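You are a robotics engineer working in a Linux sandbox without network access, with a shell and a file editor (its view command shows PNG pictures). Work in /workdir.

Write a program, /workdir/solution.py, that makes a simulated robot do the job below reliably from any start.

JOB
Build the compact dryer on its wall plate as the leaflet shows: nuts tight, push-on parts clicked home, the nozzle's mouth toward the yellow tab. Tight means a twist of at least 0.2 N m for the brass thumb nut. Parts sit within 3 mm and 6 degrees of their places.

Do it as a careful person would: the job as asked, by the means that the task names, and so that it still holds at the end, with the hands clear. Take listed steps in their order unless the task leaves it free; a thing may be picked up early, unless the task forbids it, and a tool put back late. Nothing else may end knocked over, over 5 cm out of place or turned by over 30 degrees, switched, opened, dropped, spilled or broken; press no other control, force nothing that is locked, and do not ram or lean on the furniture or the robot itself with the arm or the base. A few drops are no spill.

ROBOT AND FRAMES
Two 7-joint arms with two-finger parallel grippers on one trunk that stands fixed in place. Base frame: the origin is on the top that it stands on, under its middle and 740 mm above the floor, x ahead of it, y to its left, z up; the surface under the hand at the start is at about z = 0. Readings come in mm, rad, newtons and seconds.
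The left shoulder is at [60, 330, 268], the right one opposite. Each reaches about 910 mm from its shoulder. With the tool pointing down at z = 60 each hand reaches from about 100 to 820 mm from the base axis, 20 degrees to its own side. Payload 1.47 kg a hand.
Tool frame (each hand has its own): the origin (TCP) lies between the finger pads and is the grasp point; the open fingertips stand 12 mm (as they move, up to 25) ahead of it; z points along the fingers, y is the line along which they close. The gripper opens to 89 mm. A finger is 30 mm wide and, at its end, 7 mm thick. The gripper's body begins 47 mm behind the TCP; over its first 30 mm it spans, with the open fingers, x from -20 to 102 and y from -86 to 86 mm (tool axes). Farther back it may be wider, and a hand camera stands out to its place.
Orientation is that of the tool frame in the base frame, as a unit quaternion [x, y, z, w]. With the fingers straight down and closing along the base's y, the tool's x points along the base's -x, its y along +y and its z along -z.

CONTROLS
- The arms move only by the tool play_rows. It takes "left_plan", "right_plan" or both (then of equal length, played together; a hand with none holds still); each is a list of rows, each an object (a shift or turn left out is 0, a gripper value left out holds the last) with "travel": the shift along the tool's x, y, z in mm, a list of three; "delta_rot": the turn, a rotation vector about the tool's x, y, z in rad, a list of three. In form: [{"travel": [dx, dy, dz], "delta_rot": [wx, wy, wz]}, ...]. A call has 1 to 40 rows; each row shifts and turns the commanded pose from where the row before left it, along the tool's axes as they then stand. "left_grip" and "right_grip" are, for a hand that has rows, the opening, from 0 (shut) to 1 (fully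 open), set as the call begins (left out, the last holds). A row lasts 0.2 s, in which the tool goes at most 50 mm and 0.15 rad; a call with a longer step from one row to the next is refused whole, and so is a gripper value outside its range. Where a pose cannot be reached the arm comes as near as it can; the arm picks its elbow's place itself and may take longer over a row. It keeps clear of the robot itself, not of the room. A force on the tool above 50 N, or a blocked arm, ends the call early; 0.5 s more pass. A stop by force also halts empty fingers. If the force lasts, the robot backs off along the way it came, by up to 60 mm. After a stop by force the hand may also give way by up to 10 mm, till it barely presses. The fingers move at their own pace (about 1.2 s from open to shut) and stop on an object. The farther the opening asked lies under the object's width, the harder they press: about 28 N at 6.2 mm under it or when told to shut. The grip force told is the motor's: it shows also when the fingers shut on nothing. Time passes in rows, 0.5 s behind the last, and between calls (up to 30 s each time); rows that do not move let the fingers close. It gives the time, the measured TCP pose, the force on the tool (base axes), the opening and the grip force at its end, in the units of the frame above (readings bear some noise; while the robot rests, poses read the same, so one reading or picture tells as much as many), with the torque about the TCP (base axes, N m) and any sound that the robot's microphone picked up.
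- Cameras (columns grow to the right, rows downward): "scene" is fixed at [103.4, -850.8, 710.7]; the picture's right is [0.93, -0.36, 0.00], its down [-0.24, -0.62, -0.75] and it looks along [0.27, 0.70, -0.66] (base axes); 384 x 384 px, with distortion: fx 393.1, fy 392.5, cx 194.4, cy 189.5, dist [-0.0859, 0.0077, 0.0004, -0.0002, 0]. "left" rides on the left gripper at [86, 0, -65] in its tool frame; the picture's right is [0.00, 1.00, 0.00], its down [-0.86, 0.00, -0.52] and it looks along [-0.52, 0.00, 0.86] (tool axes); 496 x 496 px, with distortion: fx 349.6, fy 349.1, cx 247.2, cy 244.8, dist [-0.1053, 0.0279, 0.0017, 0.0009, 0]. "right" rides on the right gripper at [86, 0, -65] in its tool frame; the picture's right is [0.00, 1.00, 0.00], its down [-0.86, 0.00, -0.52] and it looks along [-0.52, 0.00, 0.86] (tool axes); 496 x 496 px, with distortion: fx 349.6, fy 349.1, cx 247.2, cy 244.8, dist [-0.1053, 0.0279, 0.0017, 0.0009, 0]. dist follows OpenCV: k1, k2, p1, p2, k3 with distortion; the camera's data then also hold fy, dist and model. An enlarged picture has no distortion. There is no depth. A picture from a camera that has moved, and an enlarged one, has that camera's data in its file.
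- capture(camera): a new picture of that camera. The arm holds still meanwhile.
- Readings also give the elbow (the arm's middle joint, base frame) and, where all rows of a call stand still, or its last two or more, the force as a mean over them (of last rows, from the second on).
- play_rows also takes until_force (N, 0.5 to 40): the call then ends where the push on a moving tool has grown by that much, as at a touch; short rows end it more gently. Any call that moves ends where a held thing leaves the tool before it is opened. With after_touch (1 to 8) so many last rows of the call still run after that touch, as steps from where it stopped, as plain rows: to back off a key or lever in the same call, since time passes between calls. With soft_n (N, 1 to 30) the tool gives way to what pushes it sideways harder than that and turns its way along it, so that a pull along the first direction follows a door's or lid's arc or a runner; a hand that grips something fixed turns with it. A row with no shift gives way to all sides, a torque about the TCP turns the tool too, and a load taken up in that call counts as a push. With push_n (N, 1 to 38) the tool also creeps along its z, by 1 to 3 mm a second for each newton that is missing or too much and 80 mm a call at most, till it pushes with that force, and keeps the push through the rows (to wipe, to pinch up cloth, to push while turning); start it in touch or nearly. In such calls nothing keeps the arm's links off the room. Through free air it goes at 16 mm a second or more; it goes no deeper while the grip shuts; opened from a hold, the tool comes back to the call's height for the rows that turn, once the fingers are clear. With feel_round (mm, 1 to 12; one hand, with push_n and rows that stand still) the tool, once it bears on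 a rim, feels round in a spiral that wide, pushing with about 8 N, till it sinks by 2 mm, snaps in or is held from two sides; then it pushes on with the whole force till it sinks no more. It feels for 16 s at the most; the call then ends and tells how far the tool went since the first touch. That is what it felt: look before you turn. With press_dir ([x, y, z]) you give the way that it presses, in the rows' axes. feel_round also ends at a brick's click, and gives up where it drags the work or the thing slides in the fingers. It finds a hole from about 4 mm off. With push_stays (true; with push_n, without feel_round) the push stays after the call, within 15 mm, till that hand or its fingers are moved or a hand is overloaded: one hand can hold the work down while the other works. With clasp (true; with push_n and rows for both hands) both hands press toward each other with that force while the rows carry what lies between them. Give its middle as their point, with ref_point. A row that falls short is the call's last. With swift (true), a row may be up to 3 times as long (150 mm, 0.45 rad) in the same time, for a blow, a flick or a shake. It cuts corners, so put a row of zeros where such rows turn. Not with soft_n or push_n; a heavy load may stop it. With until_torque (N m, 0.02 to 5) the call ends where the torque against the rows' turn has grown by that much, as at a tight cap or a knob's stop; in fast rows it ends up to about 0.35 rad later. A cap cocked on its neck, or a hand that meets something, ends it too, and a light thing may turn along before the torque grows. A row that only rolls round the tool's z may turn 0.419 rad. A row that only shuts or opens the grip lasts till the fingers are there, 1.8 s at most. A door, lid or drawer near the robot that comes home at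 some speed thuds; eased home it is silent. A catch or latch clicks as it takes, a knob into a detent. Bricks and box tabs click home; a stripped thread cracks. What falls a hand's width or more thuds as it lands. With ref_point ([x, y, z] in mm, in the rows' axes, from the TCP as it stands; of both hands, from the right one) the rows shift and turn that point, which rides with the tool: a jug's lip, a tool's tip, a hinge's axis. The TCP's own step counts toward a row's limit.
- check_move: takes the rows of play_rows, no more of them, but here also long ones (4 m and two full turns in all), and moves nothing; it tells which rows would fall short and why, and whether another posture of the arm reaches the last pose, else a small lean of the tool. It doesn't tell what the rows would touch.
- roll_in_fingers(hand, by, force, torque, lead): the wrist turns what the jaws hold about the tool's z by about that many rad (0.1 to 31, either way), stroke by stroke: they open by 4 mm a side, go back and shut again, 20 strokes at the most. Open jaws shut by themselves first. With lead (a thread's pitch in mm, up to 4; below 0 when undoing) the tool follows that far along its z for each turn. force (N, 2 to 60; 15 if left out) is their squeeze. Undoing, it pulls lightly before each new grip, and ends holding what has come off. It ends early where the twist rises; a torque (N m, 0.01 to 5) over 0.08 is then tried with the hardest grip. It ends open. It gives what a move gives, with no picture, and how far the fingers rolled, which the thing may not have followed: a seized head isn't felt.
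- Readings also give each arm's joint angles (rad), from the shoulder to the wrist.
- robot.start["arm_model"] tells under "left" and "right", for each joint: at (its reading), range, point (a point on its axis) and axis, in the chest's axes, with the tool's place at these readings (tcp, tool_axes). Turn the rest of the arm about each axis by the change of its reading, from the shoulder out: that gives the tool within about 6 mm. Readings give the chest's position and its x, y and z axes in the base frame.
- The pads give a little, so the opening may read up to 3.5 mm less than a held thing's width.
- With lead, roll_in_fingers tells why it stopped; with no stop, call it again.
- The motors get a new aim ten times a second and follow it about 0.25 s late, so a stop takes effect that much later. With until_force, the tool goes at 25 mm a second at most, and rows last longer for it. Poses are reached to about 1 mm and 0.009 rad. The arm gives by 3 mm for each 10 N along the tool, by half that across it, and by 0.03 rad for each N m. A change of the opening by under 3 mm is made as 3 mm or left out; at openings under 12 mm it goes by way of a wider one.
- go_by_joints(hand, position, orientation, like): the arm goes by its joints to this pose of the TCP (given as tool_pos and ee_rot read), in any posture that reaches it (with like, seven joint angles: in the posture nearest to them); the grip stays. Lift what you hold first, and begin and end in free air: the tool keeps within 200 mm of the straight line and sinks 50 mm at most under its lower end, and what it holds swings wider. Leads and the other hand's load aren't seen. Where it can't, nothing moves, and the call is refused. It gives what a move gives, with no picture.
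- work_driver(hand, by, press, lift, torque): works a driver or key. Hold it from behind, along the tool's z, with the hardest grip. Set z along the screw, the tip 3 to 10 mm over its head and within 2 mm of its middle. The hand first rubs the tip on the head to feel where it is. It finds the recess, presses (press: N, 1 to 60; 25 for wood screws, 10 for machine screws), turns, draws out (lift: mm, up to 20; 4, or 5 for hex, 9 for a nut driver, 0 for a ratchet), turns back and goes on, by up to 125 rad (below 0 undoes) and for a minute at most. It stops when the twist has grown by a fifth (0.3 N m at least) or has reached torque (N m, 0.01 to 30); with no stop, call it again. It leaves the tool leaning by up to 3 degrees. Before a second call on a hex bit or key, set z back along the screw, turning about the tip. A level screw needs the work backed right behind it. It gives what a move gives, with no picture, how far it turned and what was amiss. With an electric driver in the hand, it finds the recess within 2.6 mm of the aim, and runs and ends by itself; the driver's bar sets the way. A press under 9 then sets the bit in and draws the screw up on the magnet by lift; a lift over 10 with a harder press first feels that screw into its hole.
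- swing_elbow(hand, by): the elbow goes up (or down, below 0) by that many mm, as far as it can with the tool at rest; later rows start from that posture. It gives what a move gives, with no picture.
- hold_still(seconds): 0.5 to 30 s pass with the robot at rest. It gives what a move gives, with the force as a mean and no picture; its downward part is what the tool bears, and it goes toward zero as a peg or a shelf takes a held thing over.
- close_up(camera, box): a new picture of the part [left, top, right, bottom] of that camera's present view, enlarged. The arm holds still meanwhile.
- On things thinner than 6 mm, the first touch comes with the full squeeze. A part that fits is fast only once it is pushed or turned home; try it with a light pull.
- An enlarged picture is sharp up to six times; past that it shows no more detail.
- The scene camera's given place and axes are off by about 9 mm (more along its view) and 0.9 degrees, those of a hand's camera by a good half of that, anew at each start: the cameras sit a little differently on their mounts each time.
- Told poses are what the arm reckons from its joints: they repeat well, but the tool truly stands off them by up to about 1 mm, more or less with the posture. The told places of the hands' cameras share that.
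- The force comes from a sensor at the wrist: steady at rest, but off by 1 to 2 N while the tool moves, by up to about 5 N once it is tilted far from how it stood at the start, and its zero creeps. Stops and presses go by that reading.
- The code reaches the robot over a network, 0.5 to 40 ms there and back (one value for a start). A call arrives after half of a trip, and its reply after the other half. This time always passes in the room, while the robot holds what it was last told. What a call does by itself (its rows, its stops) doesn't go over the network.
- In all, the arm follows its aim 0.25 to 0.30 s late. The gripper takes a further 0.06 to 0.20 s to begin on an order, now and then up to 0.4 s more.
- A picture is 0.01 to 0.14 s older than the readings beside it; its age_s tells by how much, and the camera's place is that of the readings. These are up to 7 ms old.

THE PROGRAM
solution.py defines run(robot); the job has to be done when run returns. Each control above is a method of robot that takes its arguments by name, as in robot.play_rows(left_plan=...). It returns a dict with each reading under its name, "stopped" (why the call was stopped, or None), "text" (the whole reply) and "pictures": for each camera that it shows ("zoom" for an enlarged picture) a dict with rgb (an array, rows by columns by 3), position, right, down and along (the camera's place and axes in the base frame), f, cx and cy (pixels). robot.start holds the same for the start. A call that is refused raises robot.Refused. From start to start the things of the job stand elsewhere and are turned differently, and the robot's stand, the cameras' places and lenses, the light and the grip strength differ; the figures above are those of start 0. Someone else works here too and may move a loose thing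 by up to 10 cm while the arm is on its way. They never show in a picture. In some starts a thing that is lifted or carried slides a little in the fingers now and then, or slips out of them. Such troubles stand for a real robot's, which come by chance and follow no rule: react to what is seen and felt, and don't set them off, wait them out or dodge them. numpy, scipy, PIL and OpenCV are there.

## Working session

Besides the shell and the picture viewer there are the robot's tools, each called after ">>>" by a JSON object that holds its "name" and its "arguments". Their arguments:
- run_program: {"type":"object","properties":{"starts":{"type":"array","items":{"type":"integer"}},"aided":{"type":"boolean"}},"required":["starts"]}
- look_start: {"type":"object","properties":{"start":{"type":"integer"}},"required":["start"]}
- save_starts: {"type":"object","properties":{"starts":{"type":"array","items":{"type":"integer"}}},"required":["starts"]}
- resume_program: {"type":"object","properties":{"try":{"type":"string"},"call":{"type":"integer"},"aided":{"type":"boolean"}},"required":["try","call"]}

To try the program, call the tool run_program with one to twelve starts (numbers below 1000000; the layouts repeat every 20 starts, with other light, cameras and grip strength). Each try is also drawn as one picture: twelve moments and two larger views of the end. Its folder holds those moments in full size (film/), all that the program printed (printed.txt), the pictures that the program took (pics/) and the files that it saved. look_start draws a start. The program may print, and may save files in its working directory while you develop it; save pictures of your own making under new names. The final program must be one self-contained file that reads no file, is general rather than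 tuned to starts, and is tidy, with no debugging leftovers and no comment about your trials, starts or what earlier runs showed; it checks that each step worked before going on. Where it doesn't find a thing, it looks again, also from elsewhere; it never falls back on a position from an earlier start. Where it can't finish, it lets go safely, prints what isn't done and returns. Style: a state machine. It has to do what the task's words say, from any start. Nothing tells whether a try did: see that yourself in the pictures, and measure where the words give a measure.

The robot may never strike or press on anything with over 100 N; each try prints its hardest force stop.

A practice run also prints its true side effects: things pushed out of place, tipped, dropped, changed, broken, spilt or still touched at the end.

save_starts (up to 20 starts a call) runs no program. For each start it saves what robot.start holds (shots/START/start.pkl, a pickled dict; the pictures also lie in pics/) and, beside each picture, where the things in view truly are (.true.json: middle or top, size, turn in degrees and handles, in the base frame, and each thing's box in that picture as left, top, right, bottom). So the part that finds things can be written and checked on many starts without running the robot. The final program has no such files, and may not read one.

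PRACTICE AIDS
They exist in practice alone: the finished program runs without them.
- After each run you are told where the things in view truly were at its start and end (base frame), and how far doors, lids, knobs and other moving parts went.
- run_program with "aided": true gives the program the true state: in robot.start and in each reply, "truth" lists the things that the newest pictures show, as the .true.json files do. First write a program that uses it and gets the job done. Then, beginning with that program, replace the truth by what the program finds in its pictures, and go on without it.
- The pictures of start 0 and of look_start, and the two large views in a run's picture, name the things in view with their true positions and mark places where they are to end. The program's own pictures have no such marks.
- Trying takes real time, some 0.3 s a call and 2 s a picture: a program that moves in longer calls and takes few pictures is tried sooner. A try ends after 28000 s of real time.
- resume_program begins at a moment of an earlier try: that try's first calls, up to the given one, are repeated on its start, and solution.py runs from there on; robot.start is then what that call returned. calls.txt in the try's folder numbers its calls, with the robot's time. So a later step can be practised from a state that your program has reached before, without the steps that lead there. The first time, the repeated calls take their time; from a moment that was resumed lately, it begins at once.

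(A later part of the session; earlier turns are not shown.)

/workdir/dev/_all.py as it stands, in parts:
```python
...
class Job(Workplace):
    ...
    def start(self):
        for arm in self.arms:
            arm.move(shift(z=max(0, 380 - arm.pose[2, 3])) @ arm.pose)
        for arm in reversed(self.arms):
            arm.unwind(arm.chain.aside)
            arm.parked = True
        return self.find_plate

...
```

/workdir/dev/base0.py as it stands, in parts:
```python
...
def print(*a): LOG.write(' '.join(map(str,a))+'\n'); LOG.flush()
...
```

```bash
cd /workdir; cat dev/t_plan.py; cat dev/dbg.py; cat /tmp/plan.txt
```

```text
exec(open('/workdir/dev/data.py').read())
import time
def log(*a): pass
class R:
    Refused=KeyError
    def __init__(s,L): s.start=ld(f'/workdir/shots/{L}/start.pkl')
KIND=['fuse','terminal','timer','motor','capacitor','fan','housing','nut','nut','heater','filter','cover','button','nozzle']
def setup(L,rng):
    job=Job(R(L)); T=truth(L)
    for a in job.arms: a.aim=a.pose=a.chain.aside; a.parked=True
    def get(k):
        for t in T:
            if t['kind']==k: T.remove(t); return t
    tk=lambda t:[v for k,v in t.items() if 'yaw' in k or 'turn' in k or 'deg' in k][0]
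    t=get('plate'); job.plate.pose=shift(*t['centre'][:2])@turn(Z,tk(t)+90)@shift(8)
    t=get('leaflet'); job.leaflet.pose=shift(*t['centre'][:2])@turn(Z,tk(t)+90)@shift(-96) if t else job.plate.pose@shift(180)
    for p,k in zip(job.parts,KIND):
        t=get(k)
        if t is None: continue
        rest=min(p.rests[:3 if p.period==180 else 2],key=lambda r:abs(place(r[0],p.centre)[2]-t['centre'][2]))[0]
        p.pose=shift(*t['centre'][:2])@turn(Z,tk(t)+90 if rest[2,2]>.5 else rng.uniform(0,360))@rest
    py=job.plate.pose[1,3]
    job.bare={(x,y) for x in range(100,600,20) for y in range(-800,801,20) if py-530<y<py+440}
    return job
def sim(L,seed):
    job=setup(L,np.random.default_rng(seed)); out=[]; t0=time.time()
    def travel(arm,goal,room,then=()):
        return arm.route(arm.chain.aside,goal,room,arm.hull(60)) is not None
    job.travel=travel; job.sight_plate=lambda *a:None
    for a in job.arms: a.look=lambda *a:None
    job.plate_seen_by=job.arm
    for p,k in zip(job.parts,KIND):
        if p.pose is None: p.fitted=True; job.plate.take_in(p); out.append(k+'?'); continue
        s=''
        for i in range(8):
            job.patience=20
            try: job.choose()
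            except Setback as e: s+='FAIL@'+str(p.middle().round()); break
            tr=job.transfer; q=tr.part; pick=q.pose@tr.grip
            d=np.linalg.norm(place(pick,(0,0,-220))[:2]-tr.arm.chain.base*(1,-1))
            s+=(tr.arm.side[0].upper() if tr.final else tr.arm.side[0])+('' if q is p else f'[{q.name[:4]}]')+(f'({d:.0f})' if d<220 else '')
            rt=tr.planned_route(q.pose,job.room(q)); hi=max(place(a@invert(tr.grip),q.skin)[:,2].min() for a in rt)
            if hi>140: s+=f'^{hi:.0f}'
            if tr.final: break
            q.pose=tr.goal
        else: s+='LOOP'
        out.append(k[:4]+':'+s); p.pose=None; p.fitted=True; job.plate.take_in(p)
    print(L,seed,f'{time.time()-t0:.0f}s',' '.join(out),flush=True)
if __name__=='__main__':
    for L in map(int,sys.argv[2:]): sim(L,int(sys.argv[1]))


# ---- development aids (not in the final program)
import pickle, os, time as _time
_LOG = open("log.txt", "w")
_T0 = _time.time()
def log(*a):
    if a[0] in ("CHECKPOINT", "SETBACK"): a += (f"wall {_time.time() - _T0:.0f} cpu {_time.process_time():.0f}",)
    if a[0] == "SETBACK" and _JOB[0].arm.robot.truth and _JOB[0].part:
        key = _JOB[0].part.name.split()[-1]
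        a += tuple(f"TRUE {t['centre']} {[v for k, v in t.items() if 'yaw' in k or 'turn' in k]}" for t in _JOB[0].arm.robot.truth if t["name"].endswith(key) and "centre" in t)
    _LOG.write(" ".join(str(np.round(x, 2)) if isinstance(x, (np.ndarray, float)) else str(x) for x in a) + "\n"); _LOG.flush()
np.set_printoptions(precision=2, suppress=True, linewidth=200)
_N = [0]
def show(tag, view, items):
    _N[0] += 1; os.makedirs("ov", exist_ok=True)
    im = (255 * (view.rgb[:, :, ::-1] / 255.) ** 0.75).astype('uint8').copy()
    for shape, pose in items:
        m = Match(view, shape, pose, 0.8)
        for p, s in zip(view.project(place(pose, m.points)), m.support()):
            cv2.circle(im, tuple((p * 16).round().astype(int).tolist()), 14, (0, 255, 0) if s > 0.5 else (255, 0, 255), -1, cv2.LINE_AA, 4)
    cv2.imwrite(f"ov/{_N[0]:03d}_{tag}.jpg", im, [1, 88])
    job = _JOB[0]
    pickle.dump(dict(png=cv2.imencode('.png', view.rgb)[1], focal=view.focal, centre=view.centre, pose=view.pose, told=view.told, poses=[p for _, p in items], tool=job.arm.pose, width=job.arm.width, held=job.held,
                     part=job.part and job.part.name, things={i: t.pose for i, t in enumerate([job.plate, job.leaflet, *job.parts])}), open(f"ov/{_N[0]:03d}_{tag}.pkl", "wb"))
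    log(f"  ov{_N[0]:03d}")
_JOB = [None]; OFFSET = {}
def checkpoint(job):
    st = dict(names=[t.name for t in [job.plate, job.leaflet, *job.parts]], things=[(t.pose, getattr(t, "fitted", None), t.last_seen) for t in [job.plate, job.leaflet, *job.parts]], bare=job.bare, arm=job.arms.index(job.arm),
              arms=[(a.mount, a.wood, a.parked) for a in job.arms], seen=job.plate_seen_by and job.plate_seen_by.side)
    t = job.arm.robot.n
    pickle.dump(st, open(f"ck_{t}.pkl", "wb")); log("CHECKPOINT", t)
def resume(job):
    _JOB[0] = job
    if job.arm.robot.start["time_s"] > 1:
        st = pickle.load(open(RESUME, "rb")); th = st["things"]
        if "names" not in st: th = th[:-2] + th[:-3:-1]
        for t, (p, f, l) in zip([job.plate, job.leaflet, *job.parts], th):
            t.pose = p
            if not isinstance(t, Part): continue
            t.last_seen = l
            if f is not None and f is not False: t.fitted, t.pose = True, None; job.plate.take_in(t)
        job.bare, job.arm = st["bare"], job.arms[st["arm"]]
        for a, (m, w, p) in zip(job.arms, st["arms"]): a.mount, a.wood, a.parked = m, w, p
        job.uncalibrated = []; job.plate_seen_by = job.arms[st["seen"] == "right"] if st.get("seen") else job.arm
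        job.start = job.choose
class Spy:
    def __init__(s, robot):
        s._r = robot; s.Refused = robot.Refused; s.start = dict(robot.start); s.n = 0; s.truth = robot.start.get("truth"); s.t = 0
        if s.start["time_s"] > 1:
            s.n = int(RESUME.split("_")[-1][:-4]) + 1
            old = pickle.load(open(os.path.dirname(RESUME) + "/start.pkl", "rb"))
            s.start = {**old, **robot.hold_still(seconds=0.5), "pictures": old["pictures"]}
        pickle.dump(s.start, open("start.pkl", "wb"))
    def __getattr__(s, name):
        f = getattr(s._r, name)
        def g(**k):
            s.n += 1
            if s.n > 2500 or _time.process_time() > 1100: raise RuntimeError("too many calls or too long")
            try: r = f(**k)
            except s.Refused as e: log(f"  #{s.n} {name} REFUSED", e); raise
            s.last = r
            if r.get("truth"): s.truth = r["truth"]
            h = k.get("hand") or ("left" if "left_plan" in k else "right")
            if name == "check_move":
                if "short" in r["text"]: log(f"  #{s.n} check:", r["text"][:200])
            elif h + "_tool_pos" in r:
                s.t = r["time_s"]
                extra = [l for l in r["text"].split("\n") if not l.startswith(("left_", "right_", "chest", "time_s", "left joints", "right joints"))]
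                log(f"  #{s.n} t{r['time_s']} {name[:4]} {h[0]}", " ".join(f"{a.replace(h + '_', '')}={len(b) if a.endswith('plan') else round(b, 2) if isinstance(b, float) else b}" for a, b in k.items() if a not in ("position", "orientation", "like", "hand")),
                    r[h + "_tool_pos"], "F", r[h + "_wrist_force"], "w", r[h + "_gripper_width"], f"e{r[h + '_elbow'][2]:.0f}" + (" J" + str(np.round(r[h + "_joint angles"], 1)) if abs(r[h + "_joint angles"][2]) > 0.7 else ""), " | ".join(extra).replace("the force on the tool changed by as much as was asked", "FORCE").split("; the commanded pose now")[0])
            return r
        return g

def keep_hunt(job, part, views, middles, spread):
    _N[0] += 1
    key = part.name.split()[-1]
    true = [t["centre"] for t in (job.arm.robot.truth or []) if t["name"].endswith(key) and "centre" in t]
    log("HUNT", _N[0], part.name, middles[0], spread, len(views), "TRUE", true)
    pickle.dump(dict(part=job.parts.index(part), tints=[np.packbits(v.tint) for v in views], middles=middles, spread=spread, true=true,
                     things=[(t.pose, getattr(t, "fitted", None)) for t in [job.plate, job.leaflet, *job.parts]],
                     views=[dict(png=cv2.imencode('.png', v.rgb)[1], focal=v.focal, centre=v.centre, pose=v.pose, tool=v.blockers[0][1]) for v in views]), open(f"hunt_{_N[0]:03d}.pkl", "wb"))
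0 1 77s fuse:lR term:rrL time:rL moto:L capa:R fan:L hous:R nut:rR nut:lR heat:lrR filt:R cove:L butt:R(195) nozz:rL
1 1 20s fuse:rR term:rR time:rR moto:R capa:L(199) fan:R hous:R nut:R nut:R heater? filt:rR cove:L butt:R nozz:rL
2 1 34s fuse:rr(204)L term:lR time:lrR moto:R capa:L fan:lL hous:R nut:L nut:R heat:L filt:R cove:L butt:R nozz:lL
```

```bash
cd /workdir; cat dev/sum.sh dev/lg.sh; ls runs | tail -15; grep -n "cover" runs/026_start64/printed.txt | head -60 | cut -c1-200
```

```text
#!/bin/bash
# sum.sh NNN: the events of each try of a run
for d in /workdir/runs/$1_*/; do echo "== $(basename $d)"; grep "SETBACK\|SLIPPED\|left the tool\|leant\|REFUSED\|moved?\|^missing\|blocked\|Traceback" $d/log.txt | cut -c1-${W:-170} | head -${N:-25}; grep -c CHECKPOINT $d/log.txt; done
#!/bin/bash
# lg.sh run [from] [to]: condensed log
f=$(ls -d /workdir/runs/$1*/ | head -1)log.txt
sed -n "${2:-1},${3:-\$}p" $f | grep -v "^  ov\|^STATE\|^  miss" | awk '!(/^  #/ && !/heard|stopped|roll|REFUSED|check|push_n/)' | cut -c1-${W:-190}
025_start43
025_start44
025_start45
025_start48
025_start58
026_start61
026_start63
026_start64
026_start66
026_start67
026_start69
026_start70
026_start71
026_start72
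026_start73
```

```bash
cd /workdir; n=$(grep -n "transfer cover" runs/026_start64/log.txt | head -1 | cut -d: -f1); sed -n "$n,\$p" runs/026_start64/log.txt | grep -v "^  miss\|^  ov\|^shows\|^base" | head -70 | cut -c1-230
```

```text
transfer cover left True 46 72 pick [  4.22 291.29 122.2  -81.56   0.    -0.  ] put [-42.94 351.5  126.47 -37.25   0.    -0.  ] [365.71  90.42   4.47]
STATE inspect cover
inspect evidence 303.29 303.55 (np.float64(0.004582397508775826), np.float64(0.001483588158641081))
inspect 1.08 0.09
STATE grasp cover
  #601 t1335.5 play l plan=1 grip=0.81 [349.4, 350.8, 162.2] F [0.6, 0.4, 0.3] w 71.9 e543 
  #602 t1338.1 play l plan=10 until_force=6 [349.4, 351.1, 122.5] F [0.7, 0.0, 0.3] w 71.9 e552 
grasp off 0.85 [ 0.41 -0.21 -0.71]
  #604 t1340.2 play l plan=2 grip=0.38 [349.2, 351.2, 121.4] F [1.1, 0.4, 0.2] w 45.3 e552 
STATE carry cover
  #606 t1341.6 play l plan=8 [350.3, 351.2, 231.1] F [0.9, 0.3, 0.1] w 34.1 e533 stopped in row 5 (left hand): the held thing left the tool; the commanded pose is now the measured one
SETBACK the left arm did not get there: stopped in row 5 (left hand): the held thing left the tool; the commanded pose is now the measured one wall 1291 cpu 216 TRUE [406.0, 353.0, 56.0] [-89.0]
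STATE recover cover
  #607 t1342.6 play l plan=2 grip=0.38 [350.3, 351.1, 231.0] F [0.8, 0.4, -0.3] w 34.1 e533 
STATE back_off cover
  #608 t1343.9 play l plan=2 grip=0.61 [350.3, 351.1, 230.9] F [0.5, 0.4, -0.2] w 53.9 e533 
  #610 t1345.1 play l plan=3 [350.2, 351.1, 296.1] F [0.7, 0.2, -0.1] w 53.9 e530 
STATE survey cover
  #612 t1347.3 play l plan=8 [354.3, 350.8, 357.8] F [0.8, 0.6, -0.3] w 53.9 e499 
  #613 t1349.5 play l plan=8 [358.6, 349.6, 419.7] F [1.0, 0.7, -0.3] w 53.9 e465 
  #614 t1351.1 play l plan=2 grip=1.0 [358.6, 349.7, 419.7] F [0.9, 0.4, -0.3] w 88.7 e465 
STATE choose cover
  #618 t1355.8 play l plan=9 [358.5, 351.0, 296.2] F [1.1, 0.4, 0.2] w 88.7 e500 
  #619 t1358.0 play l plan=8 [358.9, 351.9, 187.4] F [0.3, 0.3, 0.2] w 88.7 e543 
transfer cover left True 46 72 pick [  4.18 299.43 122.26 -83.     0.    -0.  ] put [-42.94 351.5  126.47 -37.25   0.    -0.  ] [365.71  90.42   4.47]
STATE inspect cover
inspect evidence 377.27 372.04 (np.float64(0.07675528559083306), np.float64(0.008086596412770685))
inspect 0.46 0.25
STATE grasp cover
  #621 t1361.2 play l plan=1 grip=0.81 [359.2, 351.6, 163.1] F [0.7, 0.4, 0.2] w 71.9 e548 
  #622 t1363.9 play l plan=11 until_force=6 [359.3, 351.8, 121.7] F [0.5, 0.0, 0.0] w 71.9 e556 
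grasp off 0.84 [ 0.6  -0.26 -1.38]
  #624 t1366.0 play l plan=2 grip=0.38 [359.1, 351.7, 121.7] F [0.8, 0.2, 0.3] w 45.3 e556 
STATE carry cover
  #626 t1368.5 play l plan=8 [370.4, 274.8, 250.5] F [0.3, 0.2, 0.4] w 34.1 e545 stopped in row 8 (left hand): the held thing left the tool; the commanded pose is now the measured one
SETBACK the left arm did not get there: stopped in row 8 (left hand): the held thing left the tool; the commanded pose is now the measured one wall 1314 cpu 221 TRUE [405.0, 292.0, 58.0] [-85.0]
STATE recover cover
  #627 t1369.5 play l plan=2 grip=0.38 [370.3, 274.9, 250.4] F [0.6, 0.2, 0.2] w 34.1 e545 
STATE back_off cover
  #628 t1370.8 play l plan=2 grip=0.61 [370.3, 274.9, 250.4] F [0.5, 0.0, 0.3] w 53.9 e545 
STATE survey cover
  #630 t1373.1 play l plan=8 [375.0, 278.0, 341.3] F [0.7, 0.5, 0.0] w 53.9 e510 
  #631 t1375.0 play l plan=7 [378.1, 281.2, 420.0] F [1.1, 0.9, -0.4] w 53.9 e482 
  #632 t1376.6 play l plan=2 grip=1.0 [377.7, 281.6, 420.8] F [0.7, 0.6, -0.4] w 88.7 e482 
STATE choose cover
  #636 t1382.0 play l plan=14 [357.8, 289.4, 187.2] F [0.5, 0.4, -0.2] w 88.7 e545 
transfer cover left True 46 72 pick [ -7.74 300.33 122.22 -67.61   0.    -0.  ] put [-42.94 351.5  126.47 -37.25   0.    -0.  ] [365.71  90.42   4.47]
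STATE inspect cover
inspect evidence 155.72 151.42 (np.float64(0.046410928159368404), np.float64(0.010211453061581725))
inspect 0.51 0.24
STATE grasp cover
  #638 t1385.1 play l plan=1 grip=0.81 [357.0, 290.2, 162.0] F [0.5, 0.4, 0.2] w 71.9 e548 
  #639 t1387.7 play l plan=10 until_force=6 [358.1, 290.4, 122.7] F [0.6, 0.2, 0.1] w 71.9 e556 
grasp off 0.61 [ 0.79  1.51 -1.58]
  #641 t1389.6 play l plan=2 grip=0.38 [357.9, 290.3, 122.6] F [0.1, 0.3, 0.0] w 45.3 e556 
STATE carry cover
  #643 t1391.0 play l plan=14 [357.7, 290.6, 232.4] F [0.3, 0.3, 0.5] w 34.1 e539 stopped in row 5 (left hand): the held thing left the tool; the commanded pose is now the measured one
SETBACK the left arm did not get there: stopped in row 5 (left hand): the held thing left the tool; the commanded pose is now the measured one wall 1333 cpu 225 TRUE [385.0, 284.0, 58.0] [-91.0]
STATE recover cover
  #644 t1391.9 play l plan=2 grip=0.38 [357.5, 290.5, 232.9] F [1.0, 0.2, 0.2] w 34.1 e539 
STATE back_off cover
  #645 t1393.5 play l plan=2 grip=0.61 [357.5, 290.5, 232.8] F [1.0, 0.2, 0.3] w 53.9 e539 
  #647 t1394.7 play l plan=3 [357.2, 290.5, 298.1] F [0.5, 0.4, 0.2] w 53.9 e536 
STATE survey cover
  #649 t1396.5 play l plan=6 [434.7, 230.5, 416.2] F [1.1, 0.6, 0.1] w 53.9 e558 
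  #650 t1398.1 play l plan=2 grip=1.0 [433.7, 229.9, 415.9] F [0.8, 0.6, 0.1] w 88.7 e558 
  #653 t1400.6 play l plan=8 [333.9, 115.2, 364.6] F [1.1, 0.3, -0.4] w 88.7 e484 
  #656 t1402.9 play l plan=8 [338.0, 64.8, 361.0] F [0.9, 0.7, -0.1] w 88.7 e543 
  #657 t1404.8 play l plan=7 [334.1, 18.0, 357.2] F [1.0, 0.4, 0.2] w 88.7 e564 
  #660 t1407.9 play l plan=12 [387.6, 73.6, 357.2] F [1.3, 0.7, -0.1] w 88.7 e564 
```

```bash
cd /workdir; for d in runs/02[2-6]*/; do f=$d/log.txt; [ -f $f ] || continue; awk -v d=$d '/^STATE carry cover/{c=1; n=0; next} /^STATE/{c=0} c&&/^  #/{n++; if(n==1 || /left the tool/) print d, $0}' $f | cut -c1-150; done; n=$(grep -n "STATE carry cover" runs/026_start64/log.txt | tail -1 | cut -d: -f1); sed -n "$n,\$p" runs/026_start64/log.txt | head -14 | cut -c1-200
```

```text
runs/023_start22/   #492 t1049.1 play l plan=13 [512.0, 322.6, 251.0] F [0.5, 1.5, -4.0] w 45.1 e564 
runs/025_start43/   #673 t1405.7 play l plan=12 [365.3, 196.5, 218.7] F [0.3, 0.2, -2.9] w 45.0 e540 
runs/025_start44/   #519 t1114.2 play l plan=8 [363.2, 276.6, 250.2] F [1.0, 0.3, -2.3] w 45.1 e534 
runs/025_start45/   #586 t1245.4 play l plan=14 [493.6, 360.2, 216.6] F [0.6, -0.1, -3.4] w 45.3 e565 
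runs/025_start48/   #460 t998.1 play l plan=14 [456.5, 394.6, 219.8] F [0.1, 0.3, -3.7] w 45.2 e565 
runs/025_start58/   #566 t1215.2 play l plan=9 [365.5, 257.2, 220.4] F [-0.2, 0.0, -2.3] w 45.2 e546 
runs/026_start61/   #472 t1037.3 play l plan=10 [438.9, 174.2, 250.5] F [-0.7, -0.8, -3.5] w 45.3 e561 
runs/026_start63/   #663 t1431.8 play l plan=13 [389.3, 167.1, 252.1] F [-0.6, 0.0, -2.5] w 44.4 e555 
runs/026_start64/   #606 t1341.6 play l plan=8 [350.3, 351.2, 231.1] F [0.9, 0.3, 0.1] w 34.1 e533 stopped in row 5 (left hand): the held thing left t
runs/026_start64/   #626 t1368.5 play l plan=8 [370.4, 274.8, 250.5] F [0.3, 0.2, 0.4] w 34.1 e545 stopped in row 8 (left hand): the held thing left t
runs/026_start64/   #643 t1391.0 play l plan=14 [357.7, 290.6, 232.4] F [0.3, 0.3, 0.5] w 34.1 e539 stopped in row 5 (left hand): the held thing left 
runs/026_start64/   #695 t1527.3 play l plan=14 [317.2, 92.4, 224.5] F [1.1, 0.5, -2.2] w 45.3 e553 
runs/026_start66/   #476 t1028.4 play l plan=15 [460.5, 392.4, 249.6] F [-0.1, 1.0, -3.1] w 45.2 e513 J[-1.5 -0.7  1.1  2.2  0.6  1.3 -0.2] 
runs/026_start70/   #546 t1145.6 play l plan=9 [412.8, 335.0, 219.6] F [0.9, 0.3, -2.8] w 45.1 e559 
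runs/026_start71/   #556 t1241.2 play l plan=14 [469.0, 220.4, 249.6] F [0.0, -0.8, -2.2] w 45.3 e566 
runs/026_start73/   #558 t1169.9 play l plan=10 [404.7, 353.2, 252.3] F [0.0, -0.4, -2.8] w 45.1 e556 
STATE carry cover
  #695 t1527.3 play l plan=14 [317.2, 92.4, 224.5] F [1.1, 0.5, -2.2] w 45.3 e553 
  miss [ 0.13 -0.27  1.13] [-0.    0.29 -0.15]
STATE align cover
hold firm 0.85 [ 1.29 -0.91 -0.36] [ 0.06  0.82 -0.07]
hold loose 0.85 [ 1.41 -0.94 -0.44] [ 0.08  0.86 -0.09]
  ov153
  #697 t1530.2 play l plan=1 [316.7, 92.1, 217.4] F [1.1, 0.7, -2.5] w 45.3 e555 
  miss [ 0.31 -0.06  0.18] [ 0.02 -0.   -0.09]
STATE insert cover
  #698 t1538.8 play l plan=40 until_force=4 [315.9, 93.8, 137.3] F [0.7, 0.3, -2.4] w 45.3 e562 
  #699 t1541.0 play l plan=8 until_force=4 [316.3, 93.1, 126.5] F [0.3, -0.4, -1.9] w 45.3 e563 stopped in row 8 (left hand): FORCE
touch 0 1.5 [ 0.3 -0.4 -1.9] [-0.17  0.95]
STATE push cover
```

```bash
cd /workdir; for d in runs/02[2-6]*/; do f=$d/log.txt; [ -f $f ] || continue; echo -n "$d: "; awk '/^STATE carry/{c++} /^STATE/{s=$2" "$3} /^  #.*left the tool/{printf "[%s] ", s} /^SLIPPED/{printf "slide(%s) ", s} END{print c" carries"}' $f; done
```

```text
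runs/023_start22/: slide(align terminal) slide(set_down nozzle) 20 carries
runs/023_start23/: [carry terminal] 22 carries
runs/023_start24/: [carry thumb] slide(set_down thumb) 17 carries
runs/023_start37/: slide(set_down fuse) 7 carries
runs/024_start22/: slide(set_down fuse) slide(set_down terminal) slide(align terminal) 16 carries
runs/024_start26/: slide(set_down terminal) slide(set_down terminal) [carry timer] [carry capacitor] [carry capacitor] 26 carries
runs/025_start41/:  carries
runs/025_start43/: slide(set_down timer) 24 carries
runs/025_start44/: slide(set_down terminal) 20 carries
runs/025_start45/: 26 carries
runs/025_start48/: slide(set_down fuse) 20 carries
runs/025_start58/: [carry fuse] slide(set_down capacitor) slide(align capacitor) 24 carries
runs/026_start61/: 20 carries
runs/026_start63/: [carry terminal] slide(align cover) 26 carries
runs/026_start64/: [carry air] [carry cover] [carry cover] [carry cover] slide(align nozzle) 26 carries
runs/026_start66/: 20 carries
runs/026_start67/: [carry thumb] 13 carries
runs/026_start69/: slide(set_down fuse) slide(align terminal) [carry timer] slide(set_down timer) slide(align timer) [carry thumb] 17 carries
runs/026_start70/: slide(align motor) 20 carries
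runs/026_start71/: 22 carries
runs/026_start72/: [carry timer] slide(align timer) [carry heater] 16 carries
runs/026_start73/: 22 carries
```

```bash
cd /workdir; n=$(grep -n "transfer heater" runs/026_start72/log.txt | head -1 | cut -d: -f1); sed -n "$n,\$p" runs/026_start72/log.txt | grep -v "^  miss\|^  ov\|^shows\|^base\|^hold\|^inspect\|^grasp" | head -64 | cut -c1-210; python3 - <<'E'
import pickle
s=pickle.load(open('/workdir/shots/0/start.pkl','rb'))
print(s['arm_model']['left']['range'])
E
```

```text
transfer heater left False 40.0 66.0 pick [-32.18 290.85  33.73 -31.3    0.    -0.  ] put [-23.42 326.82  33.76   0.     0.    -0.  ] [324.21 215.5   20.  ]
STATE inspect heater
STATE grasp heater
  #493 t1152.3 play l plan=1 grip=0.74 [307.5, 174.7, 75.3] F [0.7, 0.6, -0.8] w 65.6 e560 
  #494 t1155.1 play l plan=11 until_force=6 [307.8, 174.8, 34.2] F [0.9, 0.5, -0.8] w 65.6 e565 
  #496 t1157.2 play l plan=2 grip=0.31 [308.0, 174.7, 34.4] F [0.4, 0.5, -0.2] w 39.6 e565 
STATE carry heater
  #498 t1160.0 play l plan=11 [360.7, 199.3, 49.2] F [0.6, 0.5, -1.2] w 39.6 e564 
STATE set_down heater
  #500 t1161.4 play l plan=1 [360.2, 198.6, 44.7] F [0.5, 0.4, -1.2] w 39.6 e564 
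  #501 t1163.8 play l plan=14 until_force=2.5 [360.6, 198.7, 34.5] F [0.6, 0.7, -0.4] w 39.6 e563 stopped in row 9 (left hand): FORCE
  #502 t1165.1 play l plan=2 grip=0.63 [360.6, 198.7, 34.5] F [0.6, 0.6, -0.3] w 55.6 e563 
  #503 t1166.5 play l plan=3 [360.3, 198.5, 99.8] F [0.7, 0.5, -0.7] w 55.6 e562 
STATE survey heater
STATE choose heater
  #505 t1169.2 play l plan=7 [402.1, 181.9, 84.7] F [0.2, 0.5, -0.9] w 55.6 e516 
transfer heater left False 40.0 66.0 pick [-23.42 334.72  31.27   0.    -0.     0.61] put [-72.18 427.14  46.89 -91.08  -0.96   0.02] [180. -80.   0.]
STATE inspect heater
STATE grasp heater
  #507 t1171.5 play l plan=1 grip=0.74 [387.0, 185.3, 64.5] F [0.6, 0.0, -0.6] w 65.6 e516 
  #508 t1174.2 play l plan=11 until_force=6 [366.2, 194.1, 32.2] F [0.3, 0.3, -0.7] w 65.6 e514 
  #510 t1176.0 play l plan=2 grip=0.31 [366.0, 194.0, 32.1] F [0.3, 0.4, -0.5] w 39.6 e514 
STATE carry heater
  #512 t1178.3 play l plan=13 [359.1, 151.5, 128.9] F [0.1, 0.1, -1.3] w 27.5 e546 heard: thud | stopped in row 9 (left hand): the held thing left the tool; the commanded pose is now the measured one
SETBACK the left arm did not get there: stopped in row 9 (left hand): the held thing left the tool; the commanded pose is now the measured one wall 1311 cpu 304 TRUE [361.0, 124.0, 20.0] [-120.0]
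STATE recover heater
  #513 t1179.3 play l plan=2 grip=0.31 [359.2, 151.7, 128.8] F [0.4, 0.6, -1.0] w 27.5 e546 
STATE back_off heater
  #514 t1180.7 play l plan=2 grip=0.54 [359.2, 151.7, 128.7] F [0.5, 0.4, -1.1] w 47.6 e546 
  #516 t1181.9 play l plan=3 [391.3, 142.1, 184.6] F [0.5, 0.5, -1.1] w 47.6 e543 
STATE finish heater
  #518 t1186.0 play l plan=13 [459.3, 411.8, 312.6] F [0.2, -0.1, -1.0] w 47.6 e562 
  #519 t1189.0 play l plan=12 [337.3, 658.5, 430.3] F [0.7, 0.5, -0.8] w 47.6 e565 
STATE report heater
[[-3.05433, 3.05433], [-2.02458, 2.05949], [-3.05433, 3.05433], [-0.05236, 3.15905], [-3.05433, 3.05433], [-1.65806, 3.10669], [-3.05433, 3.05433]]
```

```bash
cd /workdir; n=$(grep -n "SETBACK" runs/026_start72/log.txt | cut -d: -f1 | tr '\n' ' '); echo $n; grep -n "SETBACK\|^transfer\|CHECKPOINT" runs/026_start72/log.txt | tail -32 | cut -c1-200
```

```text
356 994 1000 1006 1012 1018 1025 1032 1089
227:CHECKPOINT 143 wall 186 cpu 29
239:transfer terminal block right False 32.0 58.0 pick [ -0.76 494.55  31.6  -69.23   0.57   0.22] put [ -1.85 489.93  29.28  92.81   0.96   0.05] [ 549.38 -322.3     0.  ]
277:transfer terminal block right True 32 58 pick [  0.91 489.34  37.4  -89.95   0.    -0.  ] put [ 46.44 358.45  41.76 -46.28  -0.    -0.  ] [307.16 -70.37   4.36]
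331:CHECKPOINT 190 wall 231 cpu 34
337:transfer timer right False 36.0 62.0 pick [-20.26 343.84  31.35  47.99  -0.45   0.41] put [ 70.42 460.33  29.1    0.7    0.01  -0.96] [220. 120.   0.]
356:SETBACK the right arm did not get there: stopped in row 13 (right hand): the held thing left the tool; the commanded pose is now the measured one wall 245 cpu 35 TRUE [237.0, 146.0, 21.0] [-103.0]
514:transfer timer right True 36 62 pick [ 69.59 507.98  46.2    7.84  -0.     0.  ] put [ 35.41 434.49  49.52  54.74  -0.    -0.  ] [414.31 -78.39   3.44]
577:CHECKPOINT 291 wall 670 cpu 206
581:transfer motor right True 46 72 pick [ 23.69 378.42  42.62   5.71  -0.     0.  ] put [ 45.37 482.63  47.19   0.09   0.    -0.  ] [399.16  13.4    4.57]
624:CHECKPOINT 310 wall 691 cpu 209
630:transfer capacitor right True 27 53 pick [  8.34 251.21  54.8    1.34  -0.    -0.  ] put [ 41.16 388.74  59.74 -10.64  -0.     0.  ] [352.75 -74.33   4.94]
673:CHECKPOINT 330 wall 712 cpu 212
687:transfer fan left True 56 82 pick [-68.76 573.07  25.29   1.25  -0.    -0.  ] put [-42.91 464.75  68.06  -1.63  -0.    -0.  ] [400.5   13.42  42.77]
751:CHECKPOINT 365 wall 752 cpu 218
763:transfer fan housing right True 41 67 pick [  5.04 397.61  71.65  36.04  -0.    -0.  ] put [ 44.93 484.5   96.45   0.23  -0.     0.  ] [402.97  11.91  24.77]
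814:CHECKPOINT 392 wall 794 cpu 227
820:transfer thumb nut right False 24.8 50.8 pick [-24.01 179.24  31.6   -5.69   0.03   0.35] put [ -1.9  305.19  31.6   -0.45   0.     0.35] [ 360. -340.    0.]
850:transfer thumb nut right True 24.8 50.8 pick [ -1.89 300.06  32.98  -0.45   0.    -0.  ] put [ 40.41 447.46 103.75  35.12  -0.     0.  ] [400.8  -40.18  70.77]
900:CHECKPOINT 432 wall 999 cpu 258
906:transfer thumb nut right False 24.8 50.8 pick [  3.48 552.19  32.06  34.01   0.34  -0.51] put [ 20.58 418.55  32.06  -0.5   -0.01  -0.61] [ 460. -180.    0.]
939:transfer thumb nut right True 24.8 50.8 pick [ 20.57 427.14  32.98  -0.49   0.    -0.  ] put [ 49.3  523.4  103.63  26.06  -0.     0.  ] [401.45  66.57  70.66]
991:CHECKPOINT 476 wall 1218 cpu 271
994:SETBACK the right arm did not get there: it fell short wall 1229 cpu 275 TRUE [307.0, 175.0, 20.0] [114.0]
1000:SETBACK the right arm did not get there: it fell short wall 1236 cpu 279 TRUE [307.0, 175.0, 20.0] [114.0]
1006:SETBACK the right arm did not get there: it fell short wall 1244 cpu 282 TRUE [307.0, 175.0, 20.0] [114.0]
1012:SETBACK the right arm did not get there: it fell short wall 1253 cpu 286 TRUE [307.0, 175.0, 20.0] [114.0]
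1018:SETBACK the right arm did not get there: it fell short wall 1260 cpu 290 TRUE [307.0, 175.0, 20.0] [114.0]
1025:SETBACK the right arm did not get there: it fell short wall 1269 cpu 293 TRUE [307.0, 175.0, 20.0] [114.0]
1032:SETBACK the right arm did not get there: it fell short wall 1277 cpu 297 TRUE [307.0, 175.0, 20.0] [114.0]
1044:transfer heater left False 40.0 66.0 pick [-32.18 290.85  33.73 -31.3    0.    -0.  ] put [-23.42 326.82  33.76   0.     0.    -0.  ] [324.21 215.5   20.  ]
1074:transfer heater left False 40.0 66.0 pick [-23.42 334.72  31.27   0.    -0.     0.61] put [-72.18 427.14  46.89 -91.08  -0.96   0.02] [180. -80.   0.]
1089:SETBACK the left arm did not get there: stopped in row 9 (left hand): the held thing left the tool; the commanded pose is now the measured one wall 1311 cpu 304 TRUE [361.0, 124.0, 20.0] [-120.0]
```

```bash
cd /workdir; sed -n "820,1035p" runs/026_start72/log.txt | grep "J\[\|SETBACK\|check\|STATE choose\|go_b\|swin\|STATE carry\|^transfer" | cut -c1-250 | head -60
```

```text
transfer thumb nut right False 24.8 50.8 pick [-24.01 179.24  31.6   -5.69   0.03   0.35] put [ -1.9  305.19  31.6   -0.45   0.     0.35] [ 360. -340.    0.]
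STATE carry thumb nut
STATE choose thumb nut
transfer thumb nut right True 24.8 50.8 pick [ -1.89 300.06  32.98  -0.45   0.    -0.  ] put [ 40.41 447.46 103.75  35.12  -0.     0.  ] [400.8  -40.18  70.77]
STATE carry thumb nut
  #417 t720.7 play r plan=8 [400.5, -40.6, 125.3] F [0.4, -0.1, -0.2] w 24.8 e556 J[-0.2  0.1  0.9  2.3 -0.1  0.8 -0.5] 
  #420 t724.0 play r plan=1 [401.7, -42.0, 119.0] F [0.2, -0.1, -0.1] w 24.8 e555 J[-0.2  0.1  0.9  2.3 -0.1  0.8 -0.5] 
  #421 t725.5 play r plan=10 until_force=4 [401.8, -41.5, 114.5] F [-0.1, -0.3, 0.2] w 24.8 e554 J[-0.2  0.1  0.9  2.3 -0.1  0.8 -0.5] stopped in row 5 (right hand): FORCE
  #422 t728.9 play r plan=14 push_n=6 [400.5, -41.4, 109.5] F [-3.8, -0.1, 4.4] w 24.8 e553 J[-0.1  0.2  0.9  2.3 -0.2  0.8 -0.5] 
  #423 t730.0 play r plan=5 until_force=4 [400.4, -41.5, 109.5] F [-0.6, 0.2, 0.6] w 24.8 e553 J[-0.1  0.1  0.8  2.3 -0.2  0.8 -0.5] stopped in row 3 (right hand): FORCE
  #424 t731.1 play r plan=2 grip=0.39 [401.7, -41.8, 109.2] F [0.0, 0.0, 0.2] w 34.9 e552 J[-0.1  0.2  0.8  2.3 -0.2  0.8 -0.5] 
  #425 t731.9 play r plan=1 [401.5, -40.8, 109.3] F [0.0, -0.1, 0.2] w 34.9 e552 J[-0.1  0.2  0.8  2.3 -0.2  0.8 -0.5] 
STATE choose thumb nut
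transfer thumb nut right False 24.8 50.8 pick [  3.48 552.19  32.06  34.01   0.34  -0.51] put [ 20.58 418.55  32.06  -0.5   -0.01  -0.61] [ 460. -180.    0.]
STATE carry thumb nut
  #443 t912.9 play r plan=11 [451.3, -182.9, 45.1] F [0.0, 0.0, -0.2] w 24.0 e524 J[-1.4 -0.4  2.   2.6  2.4  0.3 -1.9] 
  #445 t914.1 play r plan=1 [451.0, -183.3, 41.4] F [0.0, -0.1, -0.1] w 24.0 e521 J[-1.4 -0.5  2.   2.6  2.4  0.3 -1.9] 
  #446 t916.4 play r plan=14 until_force=2.5 [452.1, -182.9, 30.9] F [0.1, 0.0, 0.2] w 24.0 e511 J[-1.4 -0.5  2.   2.6  2.4  0.4 -1.9] stopped in row 9 (right hand): FORCE
  #447 t917.8 play r plan=2 grip=0.46 [452.1, -183.0, 30.9] F [-0.1, -0.1, 0.1] w 40.5 e510 J[-1.4 -0.5  2.   2.6  2.4  0.4 -1.9] 
  #448 t919.0 play r plan=3 [416.9, -196.4, 83.8] F [0.2, 0.0, 0.1] w 40.5 e555 J[-0.8 -0.2  1.4  2.7  2.4  0.1 -2.1] 
STATE choose thumb nut
  #450 t921.7 play r plan=7 [460.0, -180.0, 98.1] F [0.1, -0.1, 0.2] w 40.5 e479 J[-0.3  0.7  0.9  1.8  2.5 -1.  -2.6] 
  #451 t922.9 swin r by=78.09 [459.9, -179.5, 98.0] F [0.0, -0.2, 0.1] w 40.5 e493 right hand out of reach, approached as far as the arm can: row 1
transfer thumb nut right True 24.8 50.8 pick [ 20.57 427.14  32.98  -0.49   0.    -0.  ] put [ 49.3  523.4  103.63  26.06  -0.     0.  ] [401.45  66.57  70.66]
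  #454 t927.5 play r plan=10 until_force=6 [460.6, -179.2, 32.7] F [0.2, 0.0, 0.1] w 50.3 e460 J[-0.1  0.7  0.7  1.8  2.5 -0.8 -2.6] 
  #456 t929.5 play r plan=2 grip=0.14 [460.8, -179.2, 32.7] F [0.0, -0.1, 0.0] w 24.0 e460 J[-0.1  0.7  0.7  1.8  2.5 -0.8 -2.6] 
STATE carry thumb nut
  #458 t931.8 play r plan=8 [456.9, -92.2, 125.7] F [0.2, -0.1, -0.1] w 24.0 e453 J[-0.1  0.8  1.   1.6  2.4 -1.2 -2.8] 
  #459 t932.9 swin r by=99.9 [457.3, -91.8, 125.7] F [0.3, 0.0, -0.4] w 24.0 e470 J[ 0.1  0.7  0.7  1.5  2.7 -1.1 -2.9] right hand out of reach, approached as far as the arm can: row 1
  #460 t935.1 play r plan=8 [398.8, 64.6, 122.2] F [0.1, 0.2, -0.1] w 24.0 e388 J[ 0.4  1.1  1.1  1.2  2.2 -1.4 -3.1] 
  #461 t935.9 play r plan=1 [401.5, 64.1, 123.7] F [-0.1, -0.2, -0.4] w 24.0 e388 J[ 0.4  1.1  1.1  1.2  2.2 -1.4 -3.1] 
  #462 t936.7 swin r by=145.29 [401.5, 64.2, 124.0] F [0.2, -0.2, -0.5] w 24.0 e388 J[ 0.4  1.1  1.1  1.2  2.2 -1.4 -3.1] right hand out of reach, approached as far as the arm can: row 1
  #465 t941.5 play r plan=1 [401.9, 64.5, 118.2] F [0.2, -0.2, -0.2] w 24.0 e386 J[ 0.4  1.1  1.1  1.2  2.2 -1.4 -3.1] 
  #466 t943.1 play r plan=10 until_force=4 [401.1, 64.5, 113.3] F [0.2, 0.0, -0.3] w 24.0 e385 J[ 0.4  1.1  1.1  1.2  2.2 -1.4 -3. ] stopped in row 5 (right hand): FORCE
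  #467 t946.5 play r plan=14 push_n=6 [401.0, 64.7, 108.3] F [-1.0, -1.2, 5.7] w 24.0 e383 J[ 0.4  1.1  1.1  1.2  2.2 -1.4 -3. ] 
  #468 t947.6 play r plan=5 until_force=4 [401.0, 64.7, 108.3] F [-0.4, -0.4, 0.6] w 24.0 e383 J[ 0.4  1.1  1.1  1.2  2.2 -1.4 -3. ] stopped in row 3 (right hand): FORCE
  #469 t948.8 play r plan=2 grip=0.39 [401.0, 64.7, 108.2] F [0.1, -0.1, 0.0] w 34.3 e383 J[ 0.4  1.1  1.1  1.2  2.2 -1.4 -3. ] 
  #470 t949.6 play r plan=1 [400.5, 66.0, 111.0] F [-0.2, -0.1, 0.1] w 34.3 e380 J[ 0.4  1.1  1.1  1.2  2.2 -1.4 -3.1] 
  #472 t1093.9 roll r by=31 force=15 torque=0.3 lead=1.0 [401.3, 66.4, 100.0] F [-0.1, 0.0, 0.2] w 37.2 e382 J[ 0.4  1.1  1.   1.2  2.2 -1.3  0.5] fingers rolled: 15.516 | strokes: 8 | stopped: the twist at the wrist rose to the torque asked for
  #473 t1095.0 play r plan=2 grip=0.37 [401.3, 66.4, 100.0] F [-0.1, -0.1, 0.1] w 33.2 e382 J[ 0.4  1.1  1.   1.2  2.2 -1.3  0.5] 
  #474 t1096.0 play r plan=2 [401.1, 66.5, 145.0] F [0.3, 0.3, -0.1] w 33.2 e394 J[ 0.4  1.   1.1  1.1  2.3 -1.4  0.4] 
  #475 t1097.8 play r plan=2 grip=1.0 [401.4, 66.5, 145.0] F [0.2, 0.2, 0.3] w 88.7 e394 J[ 0.4  1.   1.1  1.1  2.3 -1.4  0.4] 
STATE choose thumb nut
SETBACK the right arm did not get there: it fell short wall 1229 cpu 275 TRUE [307.0, 175.0, 20.0] [114.0]
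STATE choose heater
SETBACK the right arm did not get there: it fell short wall 1236 cpu 279 TRUE [307.0, 175.0, 20.0] [114.0]
STATE choose heater
SETBACK the right arm did not get there: it fell short wall 1244 cpu 282 TRUE [307.0, 175.0, 20.0] [114.0]
STATE choose heater
SETBACK the right arm did not get there: it fell short wall 1253 cpu 286 TRUE [307.0, 175.0, 20.0] [114.0]
STATE choose heater
SETBACK the right arm did not get there: it fell short wall 1260 cpu 290 TRUE [307.0, 175.0, 20.0] [114.0]
STATE choose heater
SETBACK the right arm did not get there: it fell short wall 1269 cpu 293 TRUE [307.0, 175.0, 20.0] [114.0]
STATE choose heater
SETBACK the right arm did not get there: it fell short wall 1277 cpu 297 TRUE [307.0, 175.0, 20.0] [114.0]
```

```bash
cd /workdir; sed -n "991,1003p;1033,1043p" runs/026_start72/log.txt | cut -c1-250; ls runs/026_start72/*.pkl | tr '\n' ' '; grep -h "J\[" runs/02[56]*/log.txt | sed 's/.*J\[\([^]]*\)\].*/\1/' | awk '{if (($5>1.5||$5<-1.5)) a++; if ($3>1.2||$3<-1.2) b++; n++} END{print n,a,b}'; for d in runs/02[56]*/; do echo -n "$d "; grep -h "J\[" $d/log.txt | sed 's/.*J\[\([^]]*\)\].*/\1/' | awk '{x=$5<0?-$5:$5; y=$3<0?-$3:$3; if (x>mx) mx=x; if (y>my) my=y} END{print mx,my}'; done
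```

```text
CHECKPOINT 476 wall 1218 cpu 271
STATE choose thumb nut
  #477 t1105.1 play r plan=6 [400.7, 66.1, 258.6] F [0.0, 0.1, 0.0] w 88.7 e403 right hand out of reach, approached as far as the arm can: row 5 (row 5: joint 5, 6 at its end (1 is at the shoulder); short by 15.0 mm and 0.0 rad)
SETBACK the right arm did not get there: it fell short wall 1229 cpu 275 TRUE [307.0, 175.0, 20.0] [114.0]
STATE recover heater
STATE back_off heater
STATE survey heater
STATE choose heater
  #478 t1109.5 play r plan=2 [400.3, 64.4, 263.3] F [0.0, 0.0, 0.1] w 88.7 e410 right hand out of reach, approached as far as the arm can: row 1 (row 1: joint 5, 6 at its end (1 is at the shoulder); short by 16.0 mm and 0.0 rad)
SETBACK the right arm did not get there: it fell short wall 1236 cpu 279 TRUE [307.0, 175.0, 20.0] [114.0]
STATE recover heater
STATE back_off heater
STATE survey heater
STATE recover heater
STATE back_off heater
STATE survey heater
STATE choose heater
  #486 t1137.2 play r plan=1 [392.8, 57.9, 294.7] F [0.2, -0.1, 0.2] w 88.7 e431 right hand out of reach, approached as far as the arm can: row 1 (row 1: joint 5, 6 at its end (1 is at the shoulder); short by 5.0 mm and 0.0 rad)
  #487 t1137.9 play r plan=1 [393.1, 57.0, 296.6] F [0.1, -0.2, 0.0] w 88.7 e431 right hand out of reach, approached as far as the arm can: row 1 (row 1: joint 5, 6 at its end (1 is at the shoulder); short by 4.0 mm and 0.0 rad)
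  #488 t1143.3 go_b r  [336.3, -659.7, 430.2] F [-0.1, -0.2, 0.3] w 88.7 e565 
  #490 t1146.7 play l plan=14 [415.4, 385.9, 265.2] F [0.7, 0.3, -0.7] w 88.7 e558 
  miss [-0.66  0.13  0.77] [ 0.1  -0.13 -0.04]
  #491 t1150.1 play l plan=14 [305.6, 174.5, 100.3] F [0.6, 0.6, -0.7] w 88.7 e554 
  miss [-0.68 -0.5   1.57] [ 0.26 -0.02 -0.12]
runs/026_start72/ck_100.pkl runs/026_start72/ck_143.pkl runs/026_start72/ck_190.pkl runs/026_start72/ck_291.pkl runs/026_start72/ck_310.pkl runs/026_start72/ck_330.pkl runs/026_start72/ck_365.pkl runs/026_start72/ck_392.pkl runs/026_start72/ck_432.pkl runs/026_start72/ck_476.pkl runs/026_start72/hunt_048.pkl runs/026_start72/hunt_052.pkl runs/026_start72/hunt_056.pkl runs/026_start72/hunt_060.pkl runs/026_start72/start.pkl 1477 67 190
runs/025_start41/ 0.6 1.1
runs/025_start43/ 2.2 2.9
runs/025_start44/ 1.2 2.3
runs/025_start45/ 1.6 2.9
runs/025_start48/ 1.8 2.9
runs/025_start58/ 2 2.9
runs/026_start61/ 1.3 1.4
runs/026_start63/ 2.2 2.9
runs/026_start64/ 1.3 2.
runs/026_start66/ 2 2.3
runs/026_start67/ 0.7 2.9
runs/026_start69/ 1 1.3
runs/026_start70/ 2 1.5
runs/026_start71/ 1.7 2.9
runs/026_start72/ 2.7 2.9
runs/026_start73/ 1.6 2.6
```

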